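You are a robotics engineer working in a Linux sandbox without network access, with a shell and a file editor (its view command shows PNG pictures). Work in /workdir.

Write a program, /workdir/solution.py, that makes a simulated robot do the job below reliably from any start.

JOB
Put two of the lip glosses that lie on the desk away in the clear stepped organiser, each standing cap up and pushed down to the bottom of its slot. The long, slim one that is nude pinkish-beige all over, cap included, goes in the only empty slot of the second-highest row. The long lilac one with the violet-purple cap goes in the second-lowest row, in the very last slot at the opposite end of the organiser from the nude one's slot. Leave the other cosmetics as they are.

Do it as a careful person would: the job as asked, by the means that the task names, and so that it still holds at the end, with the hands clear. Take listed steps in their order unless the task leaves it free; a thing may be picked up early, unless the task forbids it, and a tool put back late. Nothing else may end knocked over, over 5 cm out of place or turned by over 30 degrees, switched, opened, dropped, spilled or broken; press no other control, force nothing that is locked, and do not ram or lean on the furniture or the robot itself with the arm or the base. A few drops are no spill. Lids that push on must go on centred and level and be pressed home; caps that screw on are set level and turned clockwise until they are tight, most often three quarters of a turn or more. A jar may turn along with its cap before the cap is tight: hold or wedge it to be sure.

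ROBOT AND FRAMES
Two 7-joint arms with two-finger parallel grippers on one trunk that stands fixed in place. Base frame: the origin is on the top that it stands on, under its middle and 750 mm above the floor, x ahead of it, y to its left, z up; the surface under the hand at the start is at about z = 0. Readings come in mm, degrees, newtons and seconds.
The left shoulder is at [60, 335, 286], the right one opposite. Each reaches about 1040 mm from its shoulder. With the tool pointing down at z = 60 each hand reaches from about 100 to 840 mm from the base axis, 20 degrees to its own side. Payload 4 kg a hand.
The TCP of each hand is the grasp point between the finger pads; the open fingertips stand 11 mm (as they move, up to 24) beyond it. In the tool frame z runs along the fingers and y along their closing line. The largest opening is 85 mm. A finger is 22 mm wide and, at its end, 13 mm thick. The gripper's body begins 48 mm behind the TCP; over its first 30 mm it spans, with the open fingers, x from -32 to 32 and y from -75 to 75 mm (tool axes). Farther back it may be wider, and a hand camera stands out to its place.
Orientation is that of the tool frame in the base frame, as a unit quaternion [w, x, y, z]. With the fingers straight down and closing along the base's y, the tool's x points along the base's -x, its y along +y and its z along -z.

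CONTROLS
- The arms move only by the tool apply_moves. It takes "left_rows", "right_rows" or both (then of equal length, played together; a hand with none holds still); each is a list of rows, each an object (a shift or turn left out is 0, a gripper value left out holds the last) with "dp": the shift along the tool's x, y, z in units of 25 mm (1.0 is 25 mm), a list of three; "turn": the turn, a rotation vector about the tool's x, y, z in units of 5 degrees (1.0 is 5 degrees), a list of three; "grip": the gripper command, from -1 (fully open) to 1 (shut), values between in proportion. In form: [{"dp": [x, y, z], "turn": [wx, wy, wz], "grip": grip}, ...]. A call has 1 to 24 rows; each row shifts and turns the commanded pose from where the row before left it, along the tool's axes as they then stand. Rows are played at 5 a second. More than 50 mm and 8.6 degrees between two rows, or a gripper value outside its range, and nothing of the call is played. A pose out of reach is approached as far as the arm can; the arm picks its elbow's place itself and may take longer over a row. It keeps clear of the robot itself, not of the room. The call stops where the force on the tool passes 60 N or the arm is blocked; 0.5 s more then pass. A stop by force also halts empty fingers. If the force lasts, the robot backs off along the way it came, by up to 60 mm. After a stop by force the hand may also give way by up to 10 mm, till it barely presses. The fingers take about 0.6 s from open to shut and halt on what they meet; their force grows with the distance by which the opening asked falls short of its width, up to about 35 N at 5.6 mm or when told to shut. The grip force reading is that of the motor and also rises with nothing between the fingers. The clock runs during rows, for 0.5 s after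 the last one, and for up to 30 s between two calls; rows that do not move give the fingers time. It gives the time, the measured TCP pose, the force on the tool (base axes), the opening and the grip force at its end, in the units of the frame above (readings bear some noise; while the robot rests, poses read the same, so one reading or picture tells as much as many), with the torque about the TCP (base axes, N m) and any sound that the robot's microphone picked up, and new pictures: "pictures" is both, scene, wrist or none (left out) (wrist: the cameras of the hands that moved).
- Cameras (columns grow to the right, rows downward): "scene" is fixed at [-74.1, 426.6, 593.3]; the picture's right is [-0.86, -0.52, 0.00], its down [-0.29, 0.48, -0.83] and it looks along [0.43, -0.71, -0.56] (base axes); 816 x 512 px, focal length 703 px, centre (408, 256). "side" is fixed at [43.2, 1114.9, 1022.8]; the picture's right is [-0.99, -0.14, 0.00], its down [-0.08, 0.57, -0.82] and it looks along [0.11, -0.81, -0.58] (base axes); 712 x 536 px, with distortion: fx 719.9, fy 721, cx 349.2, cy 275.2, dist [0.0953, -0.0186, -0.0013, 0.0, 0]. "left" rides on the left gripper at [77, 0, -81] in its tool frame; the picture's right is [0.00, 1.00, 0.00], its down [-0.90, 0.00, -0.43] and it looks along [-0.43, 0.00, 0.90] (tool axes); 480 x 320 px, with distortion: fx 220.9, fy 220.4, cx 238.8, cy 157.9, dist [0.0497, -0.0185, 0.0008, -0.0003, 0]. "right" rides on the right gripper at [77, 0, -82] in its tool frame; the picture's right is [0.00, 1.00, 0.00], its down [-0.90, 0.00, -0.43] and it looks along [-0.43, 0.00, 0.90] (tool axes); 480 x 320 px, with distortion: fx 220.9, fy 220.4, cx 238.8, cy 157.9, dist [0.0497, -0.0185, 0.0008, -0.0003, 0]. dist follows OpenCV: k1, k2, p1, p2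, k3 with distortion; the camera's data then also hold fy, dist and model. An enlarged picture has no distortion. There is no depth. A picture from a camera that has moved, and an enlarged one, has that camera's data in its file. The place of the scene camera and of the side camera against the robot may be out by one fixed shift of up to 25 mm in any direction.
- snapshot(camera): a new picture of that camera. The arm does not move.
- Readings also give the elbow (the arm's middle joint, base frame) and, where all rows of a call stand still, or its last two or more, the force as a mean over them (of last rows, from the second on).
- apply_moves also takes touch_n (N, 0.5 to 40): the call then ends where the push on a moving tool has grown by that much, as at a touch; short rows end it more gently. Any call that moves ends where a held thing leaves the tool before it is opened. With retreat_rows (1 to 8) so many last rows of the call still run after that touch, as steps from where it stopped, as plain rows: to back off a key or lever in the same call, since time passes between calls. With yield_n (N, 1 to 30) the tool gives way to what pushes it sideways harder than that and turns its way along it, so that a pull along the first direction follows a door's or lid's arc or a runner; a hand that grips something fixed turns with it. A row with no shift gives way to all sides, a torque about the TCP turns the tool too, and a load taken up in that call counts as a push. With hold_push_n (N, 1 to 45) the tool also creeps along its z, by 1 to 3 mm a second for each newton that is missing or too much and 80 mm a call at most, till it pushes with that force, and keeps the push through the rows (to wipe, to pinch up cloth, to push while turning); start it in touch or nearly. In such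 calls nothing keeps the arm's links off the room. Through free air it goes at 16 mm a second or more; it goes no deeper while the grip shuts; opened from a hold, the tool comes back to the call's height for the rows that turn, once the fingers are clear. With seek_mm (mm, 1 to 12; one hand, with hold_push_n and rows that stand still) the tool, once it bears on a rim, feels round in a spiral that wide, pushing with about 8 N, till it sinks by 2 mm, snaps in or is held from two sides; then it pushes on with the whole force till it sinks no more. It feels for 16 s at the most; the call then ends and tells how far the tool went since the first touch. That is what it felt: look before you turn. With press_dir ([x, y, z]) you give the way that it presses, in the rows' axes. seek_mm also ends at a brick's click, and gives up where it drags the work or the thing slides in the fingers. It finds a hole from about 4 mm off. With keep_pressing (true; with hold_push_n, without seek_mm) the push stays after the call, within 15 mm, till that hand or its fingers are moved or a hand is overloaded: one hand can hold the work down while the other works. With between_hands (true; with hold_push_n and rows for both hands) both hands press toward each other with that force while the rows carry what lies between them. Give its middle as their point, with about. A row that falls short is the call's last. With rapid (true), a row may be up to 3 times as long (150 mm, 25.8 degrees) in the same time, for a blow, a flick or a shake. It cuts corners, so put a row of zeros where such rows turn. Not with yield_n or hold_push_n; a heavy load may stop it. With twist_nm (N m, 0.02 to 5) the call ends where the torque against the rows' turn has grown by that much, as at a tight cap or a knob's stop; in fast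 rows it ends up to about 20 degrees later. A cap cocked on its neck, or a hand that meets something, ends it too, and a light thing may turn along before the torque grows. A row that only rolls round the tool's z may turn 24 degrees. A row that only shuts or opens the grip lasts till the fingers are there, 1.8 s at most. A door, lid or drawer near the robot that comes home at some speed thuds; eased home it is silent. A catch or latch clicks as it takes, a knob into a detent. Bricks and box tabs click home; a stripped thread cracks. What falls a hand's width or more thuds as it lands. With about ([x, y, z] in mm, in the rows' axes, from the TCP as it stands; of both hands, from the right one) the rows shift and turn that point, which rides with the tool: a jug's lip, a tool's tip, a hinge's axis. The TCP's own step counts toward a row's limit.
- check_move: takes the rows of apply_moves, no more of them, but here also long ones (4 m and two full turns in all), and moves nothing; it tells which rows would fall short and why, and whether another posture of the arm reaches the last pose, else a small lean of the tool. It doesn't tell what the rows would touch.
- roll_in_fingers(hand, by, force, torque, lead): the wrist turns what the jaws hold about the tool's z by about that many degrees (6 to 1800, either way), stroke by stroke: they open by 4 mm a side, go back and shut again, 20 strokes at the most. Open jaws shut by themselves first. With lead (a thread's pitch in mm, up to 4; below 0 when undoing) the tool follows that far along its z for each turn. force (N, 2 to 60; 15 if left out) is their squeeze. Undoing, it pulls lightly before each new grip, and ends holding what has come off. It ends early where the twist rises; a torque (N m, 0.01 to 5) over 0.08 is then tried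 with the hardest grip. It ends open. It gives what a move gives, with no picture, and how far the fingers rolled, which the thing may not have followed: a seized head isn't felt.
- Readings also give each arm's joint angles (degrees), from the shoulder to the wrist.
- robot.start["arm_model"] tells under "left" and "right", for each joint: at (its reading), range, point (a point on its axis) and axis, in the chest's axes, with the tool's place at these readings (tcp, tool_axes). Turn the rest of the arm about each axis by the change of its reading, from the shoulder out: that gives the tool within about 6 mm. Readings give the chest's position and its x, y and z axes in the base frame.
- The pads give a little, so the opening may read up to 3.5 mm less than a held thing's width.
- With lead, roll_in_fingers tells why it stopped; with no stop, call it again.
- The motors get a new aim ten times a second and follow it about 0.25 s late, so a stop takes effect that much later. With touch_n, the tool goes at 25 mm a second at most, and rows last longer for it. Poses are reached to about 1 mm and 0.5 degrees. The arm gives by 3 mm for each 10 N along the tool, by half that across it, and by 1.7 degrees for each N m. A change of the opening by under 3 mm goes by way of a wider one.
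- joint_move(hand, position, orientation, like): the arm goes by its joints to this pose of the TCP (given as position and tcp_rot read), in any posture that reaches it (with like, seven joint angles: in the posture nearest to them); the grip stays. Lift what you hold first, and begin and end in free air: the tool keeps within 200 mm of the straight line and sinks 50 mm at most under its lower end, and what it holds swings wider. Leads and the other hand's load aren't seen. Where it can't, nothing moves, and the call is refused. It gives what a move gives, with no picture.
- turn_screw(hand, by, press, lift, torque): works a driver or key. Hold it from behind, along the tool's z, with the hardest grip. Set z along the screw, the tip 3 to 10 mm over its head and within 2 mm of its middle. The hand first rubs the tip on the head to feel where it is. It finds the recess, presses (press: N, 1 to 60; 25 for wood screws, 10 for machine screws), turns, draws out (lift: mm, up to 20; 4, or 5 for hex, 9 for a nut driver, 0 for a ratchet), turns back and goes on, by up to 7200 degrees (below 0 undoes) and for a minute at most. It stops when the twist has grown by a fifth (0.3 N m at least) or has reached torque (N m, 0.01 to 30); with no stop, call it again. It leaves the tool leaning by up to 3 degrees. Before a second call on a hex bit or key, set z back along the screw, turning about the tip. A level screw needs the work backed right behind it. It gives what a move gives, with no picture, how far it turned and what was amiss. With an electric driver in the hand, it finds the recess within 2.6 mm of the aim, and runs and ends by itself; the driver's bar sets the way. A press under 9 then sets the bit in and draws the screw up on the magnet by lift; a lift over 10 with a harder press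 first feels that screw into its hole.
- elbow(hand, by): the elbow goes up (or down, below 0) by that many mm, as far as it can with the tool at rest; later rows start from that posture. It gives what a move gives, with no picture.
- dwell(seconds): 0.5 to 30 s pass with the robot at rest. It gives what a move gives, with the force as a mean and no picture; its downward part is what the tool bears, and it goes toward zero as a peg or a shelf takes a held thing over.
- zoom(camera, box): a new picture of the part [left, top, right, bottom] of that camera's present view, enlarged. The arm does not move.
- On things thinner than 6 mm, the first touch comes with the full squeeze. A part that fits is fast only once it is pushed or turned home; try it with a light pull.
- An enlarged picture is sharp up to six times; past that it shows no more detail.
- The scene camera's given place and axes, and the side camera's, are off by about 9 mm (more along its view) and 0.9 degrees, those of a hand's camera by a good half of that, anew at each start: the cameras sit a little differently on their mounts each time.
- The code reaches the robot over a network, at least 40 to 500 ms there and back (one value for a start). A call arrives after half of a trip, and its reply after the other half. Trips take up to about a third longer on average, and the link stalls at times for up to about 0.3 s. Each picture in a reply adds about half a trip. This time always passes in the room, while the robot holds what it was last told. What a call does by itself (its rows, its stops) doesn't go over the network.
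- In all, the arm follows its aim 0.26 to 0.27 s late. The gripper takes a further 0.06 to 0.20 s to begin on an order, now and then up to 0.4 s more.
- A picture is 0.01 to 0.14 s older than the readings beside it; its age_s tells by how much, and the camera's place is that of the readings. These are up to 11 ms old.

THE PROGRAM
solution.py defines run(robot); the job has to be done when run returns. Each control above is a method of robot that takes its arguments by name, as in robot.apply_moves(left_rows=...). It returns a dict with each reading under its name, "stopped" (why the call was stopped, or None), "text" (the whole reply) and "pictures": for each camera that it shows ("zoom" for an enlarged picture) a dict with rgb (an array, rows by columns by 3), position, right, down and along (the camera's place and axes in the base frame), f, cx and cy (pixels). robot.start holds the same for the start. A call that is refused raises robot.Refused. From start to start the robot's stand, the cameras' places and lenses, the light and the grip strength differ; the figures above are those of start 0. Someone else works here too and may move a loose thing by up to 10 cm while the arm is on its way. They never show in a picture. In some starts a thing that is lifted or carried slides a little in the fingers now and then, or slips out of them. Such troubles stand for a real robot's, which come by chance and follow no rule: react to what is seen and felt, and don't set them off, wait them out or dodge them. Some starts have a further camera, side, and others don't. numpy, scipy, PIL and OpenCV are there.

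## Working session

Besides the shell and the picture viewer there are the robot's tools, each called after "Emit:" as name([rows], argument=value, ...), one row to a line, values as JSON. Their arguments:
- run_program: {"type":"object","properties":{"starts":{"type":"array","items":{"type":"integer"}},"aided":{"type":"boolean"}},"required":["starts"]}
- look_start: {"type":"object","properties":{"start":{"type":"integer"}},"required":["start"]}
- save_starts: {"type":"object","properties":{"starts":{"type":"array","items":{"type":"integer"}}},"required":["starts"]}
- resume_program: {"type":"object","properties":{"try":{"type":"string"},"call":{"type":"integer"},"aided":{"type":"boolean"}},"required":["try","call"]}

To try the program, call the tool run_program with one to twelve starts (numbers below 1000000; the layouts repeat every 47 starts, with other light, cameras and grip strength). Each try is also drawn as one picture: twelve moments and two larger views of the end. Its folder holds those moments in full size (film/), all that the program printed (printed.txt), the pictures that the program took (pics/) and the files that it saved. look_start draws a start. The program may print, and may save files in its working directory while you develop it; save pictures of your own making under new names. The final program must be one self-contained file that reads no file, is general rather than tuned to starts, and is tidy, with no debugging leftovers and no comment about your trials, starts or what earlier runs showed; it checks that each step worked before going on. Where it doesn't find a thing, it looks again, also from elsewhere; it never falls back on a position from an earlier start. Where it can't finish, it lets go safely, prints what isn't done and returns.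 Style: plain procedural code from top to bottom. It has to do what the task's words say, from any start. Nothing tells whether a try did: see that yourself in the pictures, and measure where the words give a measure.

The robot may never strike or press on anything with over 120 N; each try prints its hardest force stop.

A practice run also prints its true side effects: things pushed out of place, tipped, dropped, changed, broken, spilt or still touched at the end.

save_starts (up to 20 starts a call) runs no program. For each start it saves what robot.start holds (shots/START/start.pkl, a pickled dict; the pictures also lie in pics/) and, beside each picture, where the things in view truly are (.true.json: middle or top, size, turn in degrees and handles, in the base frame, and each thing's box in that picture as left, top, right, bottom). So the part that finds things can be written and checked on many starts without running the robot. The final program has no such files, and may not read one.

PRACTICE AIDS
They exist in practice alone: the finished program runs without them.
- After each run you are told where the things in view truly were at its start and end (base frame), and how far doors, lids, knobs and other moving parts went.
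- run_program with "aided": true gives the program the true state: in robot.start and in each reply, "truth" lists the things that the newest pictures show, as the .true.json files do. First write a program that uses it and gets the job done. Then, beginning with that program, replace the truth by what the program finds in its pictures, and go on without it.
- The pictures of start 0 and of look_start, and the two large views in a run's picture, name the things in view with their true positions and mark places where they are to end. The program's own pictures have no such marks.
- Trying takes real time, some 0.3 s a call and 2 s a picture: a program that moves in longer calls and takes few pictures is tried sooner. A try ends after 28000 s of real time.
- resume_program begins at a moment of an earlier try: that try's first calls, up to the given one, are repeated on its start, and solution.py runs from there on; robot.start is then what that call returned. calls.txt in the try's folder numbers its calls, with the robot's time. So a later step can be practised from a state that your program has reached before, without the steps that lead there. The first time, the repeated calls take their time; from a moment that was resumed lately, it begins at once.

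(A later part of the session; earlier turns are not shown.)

View /workdir/pics/m.png

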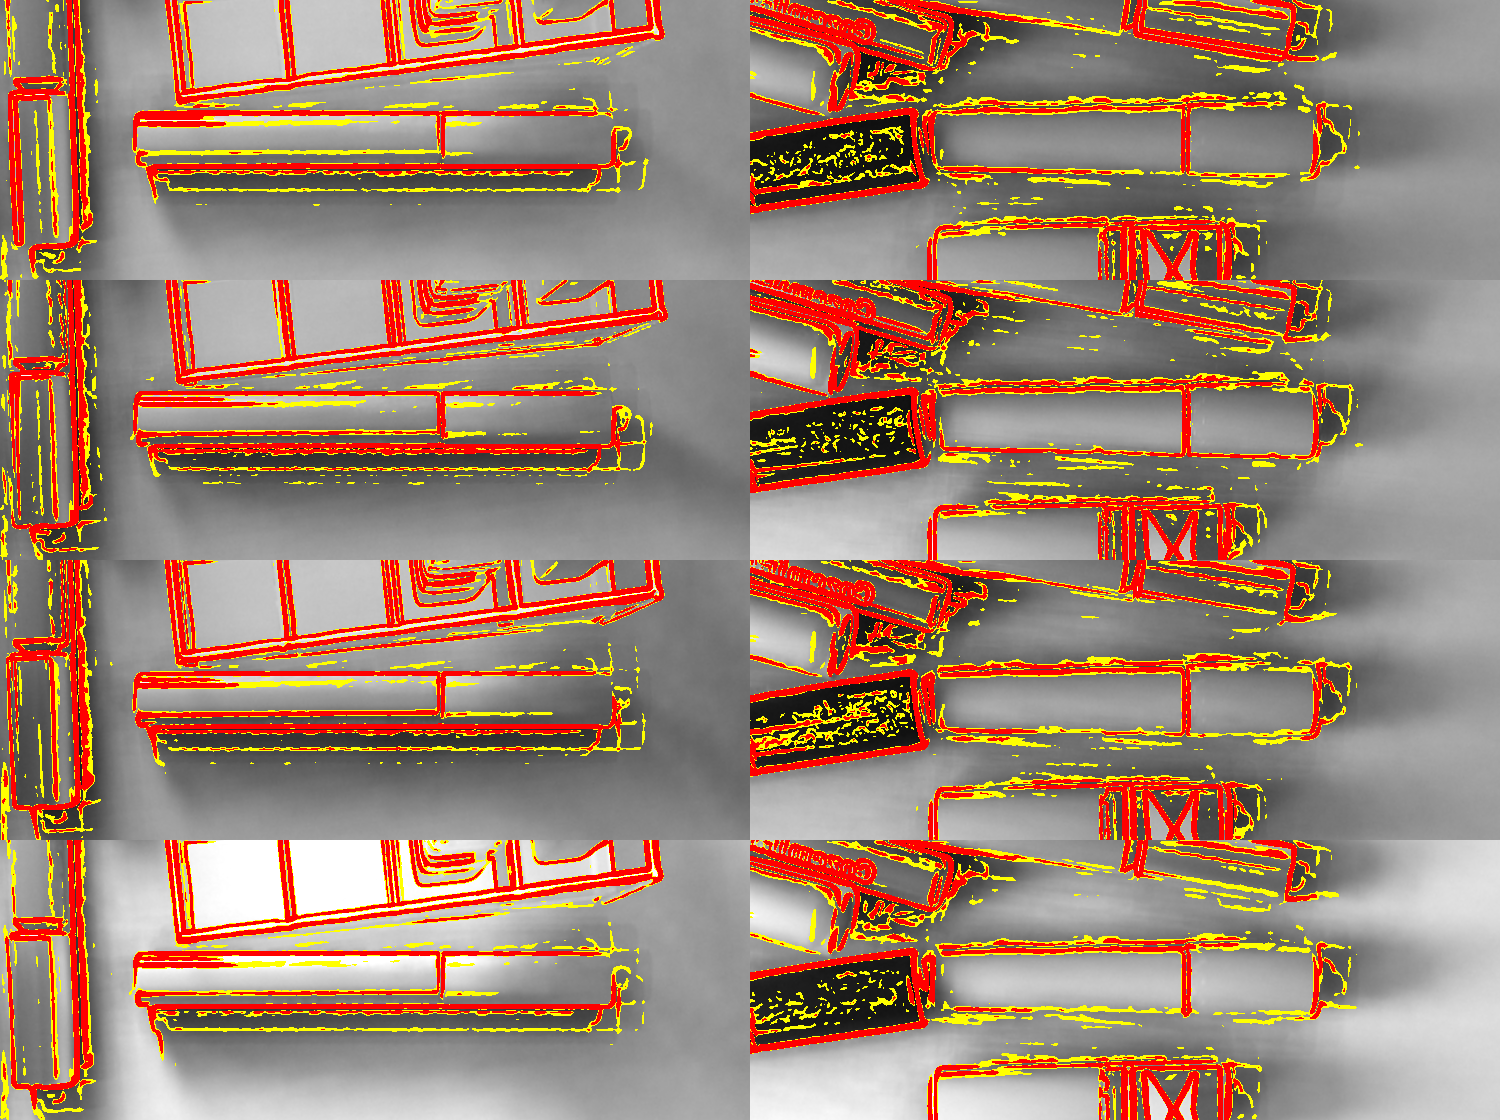

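```bash
cd /workdir; ls; ls dev runs; cat dev/p1_head.py
```

```text
dev
pics
runs
shots
solution.py
start0
dev:
cal6.pkl
fit0.py
lib0.py
ortho0.py
p1_head.py
p2_rack.py
p3_gloss.py
t_col.py
t_gloss.py
t_rack.py
t_rack2.py
t_rack3.py
th0.npy

runs:
003_start0
004_start0
005_start0
005_start1
005_start2
005_start3
005_start4
005_start5
006_start1
006_start10
006_start24
006_start26
006_start6
006_start8
"""Stand the nude and the lilac lip gloss in their slots of the stepped organiser.

The hand cameras find everything, and are calibrated on the organiser's white rim.
A gloss that lies hemmed in is pinched at a free end and laid on open desk. The left
hand takes it by the body and offers the cap; the right hand takes the cap from above,
lowers the gloss into its slot until it feels the bottom, lets go and looks at it.
Lengths are in mm, in the base frame unless said otherwise.
"""
import cv2
import numpy as np
from scipy.ndimage import gaussian_filter, gaussian_filter1d
from scipy.optimize import least_squares
from scipy.spatial.transform import Rotation

# The organiser: 6 x 4 slots. Rim and floor heights are listed from its low side.
COLUMNS, ROWS, PITCH = 6, 4, 25.85
RIM_Z = (19.3, 30.2, 42.3, 56.2, 70.2)
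FLOOR_Z = (2.0, 8.0, 16.0, 31.0)
TALLEST = 150.0                      # top of what stands in the two high rows

# The glosses. Seam: from the foot. Tint: log(R/G), log(B/G) against the desk.
NUDE = dict(name="nude gloss", length=120.0, seam=76.0, radii=(6.55, 6.55, 6.55),
            tint=(0.23, -0.07), coloured_from=0.0, cap_grip=15.0)
LILAC = dict(name="lilac gloss", length=98.0, seam=64.0, radii=(7.3, 8.8, 9.3),
             tint=(0.05, 0.25), coloured_from=18.0, cap_grip=20.0)

# The hand, in its tool frame.
TIP = 24.0                           # nearly shut fingertips stand this far beyond the TCP
CAMERA_AT = np.array([77.0, 0.0, -81.0])
CAMERA_AXES = np.array([[0.0, 1.0, 0.0], [-0.903, 0.0, -0.43], [-0.43, 0.0, 0.903]]).T
UP = np.array([0.0, 0.0, 1.0])


class Setback(Exception):
    """A step did not work."""


# ---------------------------------------------------------------- geometry

def unit(v):
    return v / np.linalg.norm(v, axis=-1, keepdims=True)


def level(degrees):
    """The level unit vector with this heading."""
    return np.array([np.cos(np.radians(degrees)), np.sin(np.radians(degrees)), 0.0])


def heading(v):
    return np.degrees(np.arctan2(v[1], v[0]))


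def turn(axis, degrees):
    return Rotation.from_rotvec(np.radians(degrees) * np.asarray(axis, float)).as_matrix()


def rotation_vector(matrix):
    return np.degrees(Rotation.from_matrix(matrix).as_rotvec())


def pointing_down(yaw):
    """Tool axes with the fingers straight down; at yaw 0 the camera is on the robot's side."""
    return turn(UP, yaw) @ np.diag([-1.0, 1.0, -1.0])


def floor_grid(x_range, y_range, step, z):
    x, y = np.meshgrid(np.arange(*x_range, step), np.arange(*y_range, step), indexing="ij")
    return np.dstack([x, y, np.full_like(x, z, dtype=float)])


# ---------------------------------------------------------------- pictures

def read_picture(picture, grey=(0.0, 0.0)):
    """An enlarged picture as a "shot": log brightness, tint against grey, and the camera."""
    log = np.log(picture["rgb"].astype(np.float32) + 6.0)
    tint = cv2.GaussianBlur(log[..., [0, 2]] - log[..., 1:2], (0, 0), 0.6)
    axes = np.stack([picture["right"], picture["down"], picture["along"]], axis=1)
    return dict(light=log.mean(axis=2), tint=tint - np.float32(grey), f=picture["f"],
                centre=np.array([picture["cx"], picture["cy"]]),
                position=np.array(picture["position"], float),
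                axes=Rotation.from_matrix(axes).as_matrix())


def commonest_tint(shots):
    tints = np.concatenate([shot["tint"][::3, ::3].reshape(-1, 2) for shot in shots])
    tint = np.median(tints, axis=0)
    for reach in (0.15, 0.08):
        near = np.linalg.norm(tints - tint, axis=1) < reach
        tint = np.median(tints[near], axis=0) if near.any() else tint
    return tint


def corrected(shot, mount):
    """The shot with the camera's mounting error (shift in mm, turn in 0.01 rad) put right."""
    return dict(shot, position=shot["position"] + shot["axes"] @ mount[:3],
                axes=shot["axes"] @ Rotation.from_rotvec(mount[3:] / 100).as_matrix())


def project(shot, points):
    local = (points - shot["position"]) @ shot["axes"]
    return local[..., :2] / np.maximum(local[..., 2:], 1.0) * shot["f"] + shot["centre"]


def sample(image, pixels):
    """Values of the image at a 2-D array of pixels; NaN outside it."""
    pixels = pixels.astype(np.float32)
    return cv2.remap(image, pixels[..., 0], pixels[..., 1], cv2.INTER_LINEAR,
                     borderMode=cv2.BORDER_CONSTANT, borderValue=(np.nan,) * 4)
```

```bash
cd /workdir; cat dev/p2_rack.py; cat dev/p3_gloss.py
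```

```text
# ---------------------------------------------------------------- the organiser
# Its pose, "rack", is x, y and the heading from its low side to its high side.

BAR_PLACES = (0.2, 0.4, 0.6, 0.8)


def rim_point(rack, column, row):
    """Points of the rim, counted in slots from the low left corner."""
    column, row = np.broadcast_arrays(np.asarray(column, float), np.asarray(row, float))
    return (np.array([rack[0], rack[1], 0.0])
            + (column[..., None] - COLUMNS / 2) * PITCH * level(rack[2] - 90)
            + (row[..., None] - ROWS / 2) * PITCH * level(rack[2])
            + np.interp(row, range(ROWS + 1), RIM_Z)[..., None] * UP)


def slot_floor(rack, column, row):
    return np.append(rim_point(rack, column + 0.5, row + 0.5)[:2], FLOOR_Z[row])


def in_rack_axes(rack, points):
    """Distances from the organiser's middle: along its rows, and toward its high side."""
    offset = points - np.array([rack[0], rack[1], 0.0])
    return offset @ level(rack[2] - 90), offset @ level(rack[2])


def rim_samples(fractions, rows):
    """Places on the rim's bars of the lowest rows: column, row, and 1 on a bar along a row."""
    return np.array([(c, r + k, 0) for c in range(COLUMNS + 1) for r in range(rows) for k in fractions]
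                    + [(c + k, r, 1) for c in range(COLUMNS) for r in range(rows + 1) for k in fractions])


def rack_candidates(shot, middle, reach, headings):
    """Poses near middle at which the rim of the two open rows lies on thin bright lines."""
    step, border = 1.5, 66
    span = np.array(reach) + border * step
    bars = rim_samples((0.25, 0.5, 0.75), 2)
    smooth = cv2.GaussianBlur(shot["light"], (0, 0), shot["f"] / 500)
    curvature = {}
    for row in np.unique(bars[:, 1]):
        grid = floor_grid((middle[0] - span[0], middle[0] + span[0]),
                          (middle[1] - span[1], middle[1] + span[1]), step,
                          np.interp(row, range(ROWS + 1), RIM_Z))
        light = sample(smooth, project(shot, grid))
        curvature[row] = [np.nan_to_num(gaussian_filter(light, 1.0, order=order))
                          for order in ((2, 0), (1, 1), (0, 2))]
    size = np.array(grid.shape[:2]) - 2 * border
    best, best_heading = np.zeros(size), np.zeros(size)
    for angle in headings:
        c, s = level(angle)[:2]
        offsets = np.round(rim_point((0, 0, angle), bars[:, 0], bars[:, 1])[:, :2] / step).astype(int) + border
        score = np.zeros(size, np.float32)
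        for row, (xx, xy, yy) in curvature.items():
            along_heading = c * c * xx + 2 * c * s * xy + s * s * yy
            along_rows = xx + yy - along_heading
            across, along = (along_heading, along_rows) if row % 1 == 0 else (along_rows, along_heading)
            line = np.clip(-across - np.abs(along), 0, 0.015)
            for i, j in offsets[bars[:, 1] == row]:
                score += line[i:i + size[0], j:j + size[1]]
        best_heading[score > best] = angle
        best = np.maximum(best, score)
    poses = []
    for _ in range(4):
        i, j = np.unravel_index(best.argmax(), best.shape)
        poses.append(np.append(grid[i + border, j + border, :2], best_heading[i, j]))
        best[max(i - 8, 0):i + 9, max(j - 8, 0):j + 9] = 0
    return poses


def trace_rim(shot, rack, reach):
    """Where the picture shows the rim's bars, within reach of where the pose puts them."""
    bars = rim_samples(BAR_PLACES, ROWS)
    points = rim_point(rack, bars[:, 0], bars[:, 1])
    pixels = project(shot, points)
    ahead = rim_point(rack, bars[:, 0] + 0.01 * bars[:, 2], bars[:, 1] + 0.01 * (1 - bars[:, 2]))
    along = unit(project(shot, ahead) - pixels)
    across = along[:, ::-1] * (1, -1)
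    scale = shot["f"] / np.linalg.norm(points - shot["position"], axis=1)
    offsets = np.arange(-reach - 1.6, reach + 1.61, 0.1)
    profile = np.mean([sample(shot["light"], pixels[:, None] + scale[:, None, None]
                              * (offsets[:, None] * across[:, None] + k * along[:, None]))
                       for k in (-1.6, -0.8, 0.0, 0.8, 1.6)], axis=0)
    profile = gaussian_filter1d(profile, 3.5, axis=1, mode="nearest")
    ridge = np.nan_to_num(profile[:, 16:-16] - np.maximum(profile[:, :-32], profile[:, 32:]))
    seen = ridge.max(axis=1) > 0.05
    found = pixels + across * (offsets[16:-16][ridge.argmax(axis=1)] * scale)[:, None]
    return bars[seen], found[seen], (across / scale[:, None])[seen]


def rim_misfit(shot, rack, trace):
    bars, found, across = trace
    return ((project(shot, rim_point(rack, bars[:, 0], bars[:, 1])) - found) * across).sum(axis=1)


def rim_share(shot, rack):
    """The share of the two open rows' rim that the picture shows where the pose puts it."""
    trace = trace_rim(shot, rack, 2.0)
    good = (np.abs(rim_misfit(shot, rack, trace)) < 0.6) & (trace[0][:, 1] <= 2)
    return good.sum() / len(rim_samples(BAR_PLACES, 2))


def fit_rim(shots, rack, traces, free_mount):
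    """Refine the organiser's pose, and the camera's mounting error if it is free, on the rim."""
    stiffness = np.array([0.05] * 3 + [0.5] * 3) if free_mount else np.full(6, 100.0)
    x = np.concatenate([np.zeros(6), rack])

    def misfit(x):
        return np.concatenate([rim_misfit(corrected(shot, x[:6]), x[6:], trace)
                               for shot, trace in zip(shots, traces)] + [x[:6] * stiffness, (x[6:] - rack) / 100])

    for reach in (4.0, 2.5, 1.5, 1.5):
        x = least_squares(misfit, x, loss="soft_l1" if reach > 3 else "cauchy", f_scale=reach / 6, max_nfev=30).x
        traces = [trace_rim(corrected(shot, x[:6]), x[6:], reach) for shot in shots]
    return x[:6], x[6:], min(rim_share(corrected(shot, x[:6]), x[6:]) for shot in shots)


def find_rack(shot, middle, reach, headings, free_mount):
    """The best pose of the organiser in one shot, the rim's share, and the rim as traced."""
    fits = [fit_rim([shot], pose, [trace_rim(shot, pose, 4.0)], free_mount)
            for pose in rack_candidates(shot, middle, reach, headings)]
    mount, rack, share = max(fits, key=lambda fit: fit[2])
    return rack, share, trace_rim(corrected(shot, mount), rack, 1.5)


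def slot_colour(shots, rack, column, row):
    """How coloured the middle of a slot looks in the least hidden view; near 0 when empty."""
    around = np.array([[0, 0, 0], [3, 0, 0], [-3, 0, 0], [0, 3, 0], [0, -3, 0]])
    points = slot_floor(rack, column, row) + np.arange(8, 50, 2)[:, None, None] * UP + around
    return min(np.nan_to_num(np.linalg.norm(sample(shot["tint"], project(shot, points)), axis=2), nan=1.0).mean()
               for shot in shots)


# ---------------------------------------------------------------- the glosses
# A gloss's pose is the middle of its foot and the unit axis from there to the cap.

def radius_at(gloss, along):
    return np.interp(along, (0, gloss["seam"], gloss["length"]), gloss["radii"])


def likeness(shot, gloss):
    """Per pixel, 0 to 1: how near its tint is to the gloss's."""
    return np.exp(-((shot["tint"] - np.float32(gloss["tint"])) ** 2).sum(axis=2) / (2 * 0.085 ** 2))


def lying_candidates(shot, gloss, x_range, y_range):
    """Bars of the gloss's colour and size on the desk, best first: middle and direction."""
    step, radius = 1.5, gloss["radii"][1]
    half = (gloss["length"] - gloss["coloured_from"]) / 2
    grid = floor_grid(x_range, y_range, step, radius)
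    like = np.nan_to_num(sample(cv2.blur(likeness(shot, gloss), (2, 2), anchor=(0, 0)), project(shot, grid) - 0.5))
    offsets = floor_grid((-75, 76), (-75, 76), step, 0.0)
    best, best_heading = np.zeros(like.shape), np.zeros(like.shape)
    for angle in range(0, 180, 4):
        along, across = np.abs(offsets @ level(angle)), np.abs(offsets @ level(angle + 90))
        inside = (along < half) & (across < 0.7 * radius)
        beside = (along < half) & (across > radius + 3) & (across < radius + 8)
        beyond = (along > half + 2) & (along < half + 12) & (across < 0.7 * radius)
        kernel = inside / inside.sum() - 0.8 * beside / beside.sum() - 0.2 * beyond / beyond.sum()
        score = cv2.filter2D(like, -1, kernel.astype(np.float32), borderType=cv2.BORDER_CONSTANT)
        best_heading[score > best] = angle
        best = np.maximum(best, score)
    found = []
    while best.max() > 0.3 and len(found) < 3:
        i, j = np.unravel_index(best.argmax(), best.shape)
        found.append((grid[i, j], level(best_heading[i, j])))
        best[np.linalg.norm(grid - grid[i, j], axis=2) < half] = 0
    return found


def facing(shot, foot, axis):
    """Unit vectors square to the axis: toward the camera, and across the view."""
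    offset = shot["position"] - foot
    toward = unit(offset - (offset @ axis) * axis)
    return toward, np.cross(axis, toward)


def trace_middle(shot, gloss, foot, axis, stations, reach):
    """The gloss's middle line in the picture: stations seen, their pixels, mm per pixel across."""
    across = facing(shot, foot, axis)[1]
    offsets = np.arange(-reach - 16, reach + 16.01, 0.2)
    centres = foot + stations[:, None] * axis
    points = centres[:, None] + offsets[:, None] * across
    like, light = (np.mean([sample(image, project(shot, points + k * axis)) for k in (-1.5, 0, 1.5)], axis=0)
                   for image in (likeness(shot, gloss), shot["light"]))
    like = np.nan_to_num(like)
    edge = np.abs(np.nan_to_num(gaussian_filter1d(light, 1.5, axis=1, order=1))) * 5
    shifts = np.flatnonzero(np.abs(offsets) <= reach)
    seen, found = [], []
    for n, radius in enumerate(radius_at(gloss, stations)):
        r = int(round(radius / 0.2))
        total = np.concatenate([[0], np.cumsum(like[n])])
        inside = (total[shifts + r + 1] - total[shifts - r]) / (2 * r + 1)
        around = (total[shifts + r + 16] - total[shifts - r - 15] - inside * (2 * r + 1)) / 30
        sides = np.minimum(edge[n, shifts - r], 0.3) + np.minimum(edge[n, shifts + r], 0.3)
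        best = (inside - 0.7 * around + 0.25 * sides).argmax()
        if inside[best] - 0.7 * around[best] > 0.25:
            seen.append(n)
            found.append(points[n, shifts[best]])
    if not seen:
        return stations[:0], np.zeros((0, 2)), np.zeros((0, 2))
    pixels = project(shot, np.array(found))
    normal = unit(project(shot, np.array(found) + axis) - pixels)[:, ::-1] * (1, -1)
    per_mm = ((project(shot, np.array(found) + across) - pixels) * normal).sum(axis=1)
    return stations[seen], pixels, normal / per_mm[:, None]


def trace_seam(shot, gloss, foot, axis, reach):
    """The thin dark ring under the cap: its pixel, mm per pixel along the axis, and its depth."""
    toward, across = facing(shot, foot, axis)
    angles = np.radians(np.arange(-40, 41, 5))[:, None]
    ring = gloss["radii"][1] * (np.cos(angles) * toward + np.sin(angles) * across)
    stations = gloss["seam"] + np.arange(-reach - 1.5, reach + 1.51, 0.1)
    points = foot + stations[:, None, None] * axis + ring
    profile = gaussian_filter1d(np.median(sample(shot["light"], project(shot, points)), axis=1), 2.0)
    like = sample(likeness(shot, gloss), project(shot, points)).mean(axis=1)
    depth = np.nan_to_num((np.minimum(profile[:-30], profile[30:]) - profile[15:-15])
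                          * (np.minimum(like[:-30], like[30:]) > 0.25))
    point = points[15 + depth.argmax(), len(angles) // 2]
    pixel = project(shot, point)
    step = project(shot, point + axis) - pixel
    return pixel, step / (step @ step), depth.max()


def fit_gloss(shots, gloss, foot, axis, expect, reach, hidden=(0, 0)):
    """Fit a pose to the shots. expect(foot, axis) gives the misfits of what is known beforehand.

    Returns foot, axis, the share of the body seen as fitted, and the depth of the seam.
    """
    stations = np.arange(gloss["coloured_from"] + 5, gloss["length"] - 3, 4.0)
    stations = stations[(stations < hidden[0]) | (stations > hidden[1])]
    first_foot, first_axis = foot, axis
    sideways = np.array(facing(shots[0], foot, axis))

    def pose(x):
        return first_foot + x[:3], unit(first_axis + x[3:] @ sideways / 100)

    def misfits(x):
        foot, axis = pose(x)
        lines = [((project(shot, foot + at[:, None] * axis) - pixels) * per_pixel).sum(axis=1)
                 for shot, (at, pixels, per_pixel) in zip(shots, middles)]
        rings = [3 * (project(shot, foot + gloss["seam"] * axis + gloss["radii"][1] * facing(shot, foot, axis)[0])
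                      - pixel) @ per_pixel for shot, (pixel, per_pixel, depth) in seams if depth > 0.04]
        return np.concatenate(lines), np.concatenate([rings, expect(foot, axis), x / 100])

    def all_misfits(x):
        lines, others = misfits(x)
        return np.concatenate([lines / (1 + (lines / softness) ** 2) ** 0.35, others])

    x, seams = np.zeros(5), []
    for stage, width in enumerate((reach, 4.0, 2.0)):
        softness = width / 3
        middles = [trace_middle(shot, gloss, *pose(x), stations, width) for shot in shots]
        if stage > 0:
            seams = [(shot, trace_seam(shot, gloss, *pose(x), reach)) for shot in shots]
        x = least_squares(all_misfits, x, max_nfev=40).x
    share = (np.abs(misfits(x)[0]) < 1.0).sum() / (len(stations) * len(shots))
    return *pose(x), share, max(trace[2] for _, trace in seams)


def fit_lying(shot, gloss, middle, direction):
    """The pose of a gloss on the desk, its cap's end told by the seam; None if it is not one."""
    def on_desk(foot, axis):
        return 5 * np.array([foot[2] - gloss["radii"][0], foot[2] + gloss["length"] * axis[2] - gloss["radii"][2]])

    to_middle = (gloss["length"] + gloss["coloured_from"]) / 2
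    fits = [fit_gloss([shot], gloss, middle - to_middle * axis, axis, on_desk, 7.0) for axis in (direction, -direction)]
    foot, axis, share, seam = max(fits, key=lambda fit: fit[3])
    return (foot, axis) if share > 0.6 and seam > 0.06 else None
```

```bash
cd /workdir; cat solution.py; cat dev/t_gloss.py; cat dev/t_rack.py
```

```text
import numpy as np, pickle
from scipy.spatial.transform import Rotation as Rot

def pose(r, hand):
    w,x,y,z = r[hand+'_tcp_rot']
    return np.array(r[hand+'_position'],float), Rot.from_quat([x,y,z,w]).as_matrix()

def rows_to(p0,R0,p1,R1,step=40.,turn=7.5,grip=None):
    rv = Rot.from_matrix(R0.T@R1).as_rotvec()
    n = int(max(1,np.ceil(np.linalg.norm(p1-p0)/step),np.ceil(np.degrees(np.linalg.norm(rv))/turn)))
    rows=[];R=R0
    for i in range(n):
        row={'dp':(R.T@(p1-p0)/n/25).tolist(),'turn':(np.degrees(rv)/n/5).tolist()}
        if grip is not None: row['grip']=grip
        rows.append(row); R=R@Rot.from_rotvec(rv/n).as_matrix()
    return rows

def goto(robot,r,hand,p1,R1,step=40.,grip=None,**kw):
    p0,R0=pose(r,hand)
    rows=rows_to(p0,R0,np.array(p1,float),R1,step,grip=grip)
    for i in range(0,len(rows),24):
        r=robot.apply_moves(**{hand+'_rows':rows[i:i+24]},**kw)
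        if r['stopped']: print('STOP',r['stopped']); break
    p,R=pose(r,hand)

    return r
DOWN=np.diag([-1.,1,-1])
def rot(ax,deg): return Rot.from_euler(ax,deg,degrees=True).as_matrix()
LOG=open('log.txt','w')
def say(*a): print(*a,file=LOG,flush=True)
def tr(r,name):
    t=r['truth']; t=t if isinstance(t,list) else t['things']
    for x in t:
        if x['name']==name: return x
Ct=np.array([[0,1,0],[-.903,0,-.4297],[-.4297,0,.903]]).T
def look_R(c,t,yaw):
    a=np.array(t,float)-c; a/=np.linalg.norm(a)
    d=np.array([np.cos(np.radians(yaw)),np.sin(np.radians(yaw)),0]); d=d-a*(d@a); d/=np.linalg.norm(d)
    return np.stack([np.cross(d,a),d,a],1)@Ct.T
def view(robot,r,hand,c,t,yaw):
    c=np.array(c,float); R=look_R(c,t,yaw); p=c-R@np.array([77,0,-81.])
    r=goto(robot,r,hand,p,R); r=robot.dwell(seconds=0.5)
    say(hand,'view',p.round(),r[hand+'_joint angles'],r[hand+'_elbow'],np.round(pose(r,hand)[0]-p,1))
    return r
def zoomat(robot,hand,k):
    return robot.zoom(camera=hand,box=[240-240/k,158-160/k if k>1 else 0,240+240/k,158+160/k if k>1 else 320])
def err(r,p,R):
    pp,RR=pose(r,'left'); return np.round(pp-p,1),np.round(np.degrees(Rot.from_matrix(RR@R.T).as_rotvec()),2)
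def run(robot):
    r=robot.start; out={}
    dy=tr(r,'second row first slot')['top'][1]; o=np.array([387,dy-65,40.])
    out['truth']=r['truth']
    r=goto(robot,r,'right',[400,-400,300],DOWN)
    r=view(robot,r,'left',[350,60,400],[350,60,0],0); out['survey']=zoomat(robot,'left',1); out['survey2']=zoomat(robot,'left',2)
    r=view(robot,r,'left',o+[-110,0,260],o,0); out['L0']=zoomat(robot,'left',3)
    r=view(robot,r,'left',o+[-60,-90,270],o,80); out['L1']=zoomat(robot,'left',2.5)
    r=view(robot,r,'left',o+[-50,110,270],o,-15); out['L2']=zoomat(robot,'left',3)
    r=view(robot,r,'left',[380,28+dy,330],[380,28+dy,0],90); out['nude']=zoomat(robot,'left',3)
    r=view(robot,r,'left',[266,8+dy,330],[266,8+dy,0],0); out['lilac']=zoomat(robot,'left',3)
    for p,R in ((np.array([380,200+dy,70.]),DOWN),(np.array([400,220+dy,70.]),rot('z',90)@DOWN)):
        r=goto(robot,r,'left',p+[0,0,150],R,grip=0.5)
        r=goto(robot,r,'left',p,R); say('first',*err(r,p,R))
        for k in range(3):
            r=goto(robot,r,'left',p,R); say(' corr',*err(r,p,R))
        for k in range(1,5):
            r=robot.apply_moves(left_rows=[{'dp':[0,0,.2]}]*2,touch_n=3); say(' down',*err(r,p-[0,0,10*k],R))
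    r=goto(robot,r,'left',[380,400,300],DOWN,grip=-1)
    r=view(robot,r,'right',o+[-110,0,260],o,0); out['R0']=zoomat(robot,'right',3)
    r=view(robot,r,'right',o+[-60,-90,270],o,80); out['R1']=zoomat(robot,'right',2.5)
    r=view(robot,r,'right',o+[-50,110,270],o,-15); out['R2']=zoomat(robot,'right',3)
    pickle.dump(out,open('out.pkl','wb'))
import pickle,time,sys
exec(open('dev/p1_head.py').read()+open('dev/p2_rack.py').read()+open('dev/p3_gloss.py').read())
np.set_printoptions(precision=2,suppress=True,linewidth=170)
from PIL import Image
CAL=pickle.load(open('dev/cal6.pkl','rb'))
W=Image.new('RGB',(1500,1120))
for n,(s,dy) in enumerate([(1,100),(6,0),(8,50),(10,100),(24,0),(26,50)]):
    o=pickle.load(open(f'runs/006_start{s}/out.pkl','rb'))
    m,r=CAL[s,'L']
    grey=commonest_tint([read_picture(o[k]['pictures']['zoom']) for k in ('L0','L1','L2','survey2')])
    S={k:corrected(read_picture(o[k]['pictures']['zoom'],grey),m) for k in ('survey','nude','lilac')}
    for q,(k,g) in enumerate((('nude',NUDE),('lilac',LILAC))):
        t=time.time()
        c=lying_candidates(S['survey'],g,(100,600),(-300,420))
        c2=lying_candidates(S[k],g,(150,500),(-100,250))
        f=fit_lying(S[k],g,*c2[0])
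        tm=(g["length"] + g["coloured_from"]) / 2
        print(s,k,len(c),c[0][0]-[0,dy,0],len(c2),'foot',f[0]-[0,dy,0],round(heading(f[1]),1),np.array([fit_gloss([S[k]],g,c2[0][0]-tm*a,a,lambda f,a:[5*(f[2]-7),500*a[2]],7.)[2:] for a in (c2[0][1],-c2[0][1])]).ravel(),round(time.time()-t,1))
        if n<6:
            mid=f[0]+f[1]*g['length']/2; ax=level(heading(f[1])); ac=np.cross(UP,ax)
            G=floor_grid((-35,35),(-93.75,93.75),.25,0); P=mid+G[...,:1]*ac+G[...,1:2]*ax
            l=sample(S[k]['light'],project(S[k],P))
            gx=lambda sg: np.hypot(gaussian_filter(l,sg,order=(1,0)),gaussian_filter(l,sg,order=(0,1)))*4
            e=np.nan_to_num(gx(1.6)-1.0*gx(6))
            base=np.nan_to_num(np.exp(l)*1.5)
            im=np.dstack([base]*3); im[e>0.04]=(255,255,0); im[e>0.08]=(255,0,0)
            if n in (0,2,3,4): W.paste(Image.fromarray(np.clip(im,0,255).astype(np.uint8)),(q*750,[0,0,1,2,3][n]*280))
W.save('pics/m.png')
import pickle,time,sys
exec(open('dev/p1_head.py').read()+open('dev/p2_rack.py').read())
np.set_printoptions(precision=2,suppress=True,linewidth=150)
CAL={}
for s,dy in [(1,100),(6,0),(8,50),(10,100),(24,0),(26,50)]:
    true=np.array([388.3,dy-64.7,0.55])
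    o=pickle.load(open(f'runs/006_start{s}/out.pkl','rb'))
    S={k:read_picture(v['pictures']['zoom']) for k,v in o.items() if k!='truth'}
    t=time.time(); rack,sh,_=find_rack(S['survey'],(370,0),(150,220),np.arange(-180,180,3),True); t1=time.time()-t
    print(s,'coarse',rack-true,round(sh,2),round(t1,1))
    for h,ks in (('L',['L0','L1','L2','survey2']),('R',['R0','R1','R2'])):
        t=time.time()
        F=[find_rack(S[k],rack,(45,45),rack[2]+np.arange(-6,7,2),True) for k in ks]
        m,r,sh=fit_rim([S[k] for k in ks],rack,[f[2] for f in F],True)
        print('  ',h,np.array([f[1] for f in F]),m,r-true,round(sh,2),round(time.time()-t,1))
        CAL[s,h]=(m,r)
    m,r=CAL[s,'L']
    print('   colour',np.array([slot_colour([corrected(S['L'+str(i)],m) for i in range(3)],r,c,2) for c in range(6)]))
pickle.dump(CAL,open('dev/cal6.pkl','wb'))
```

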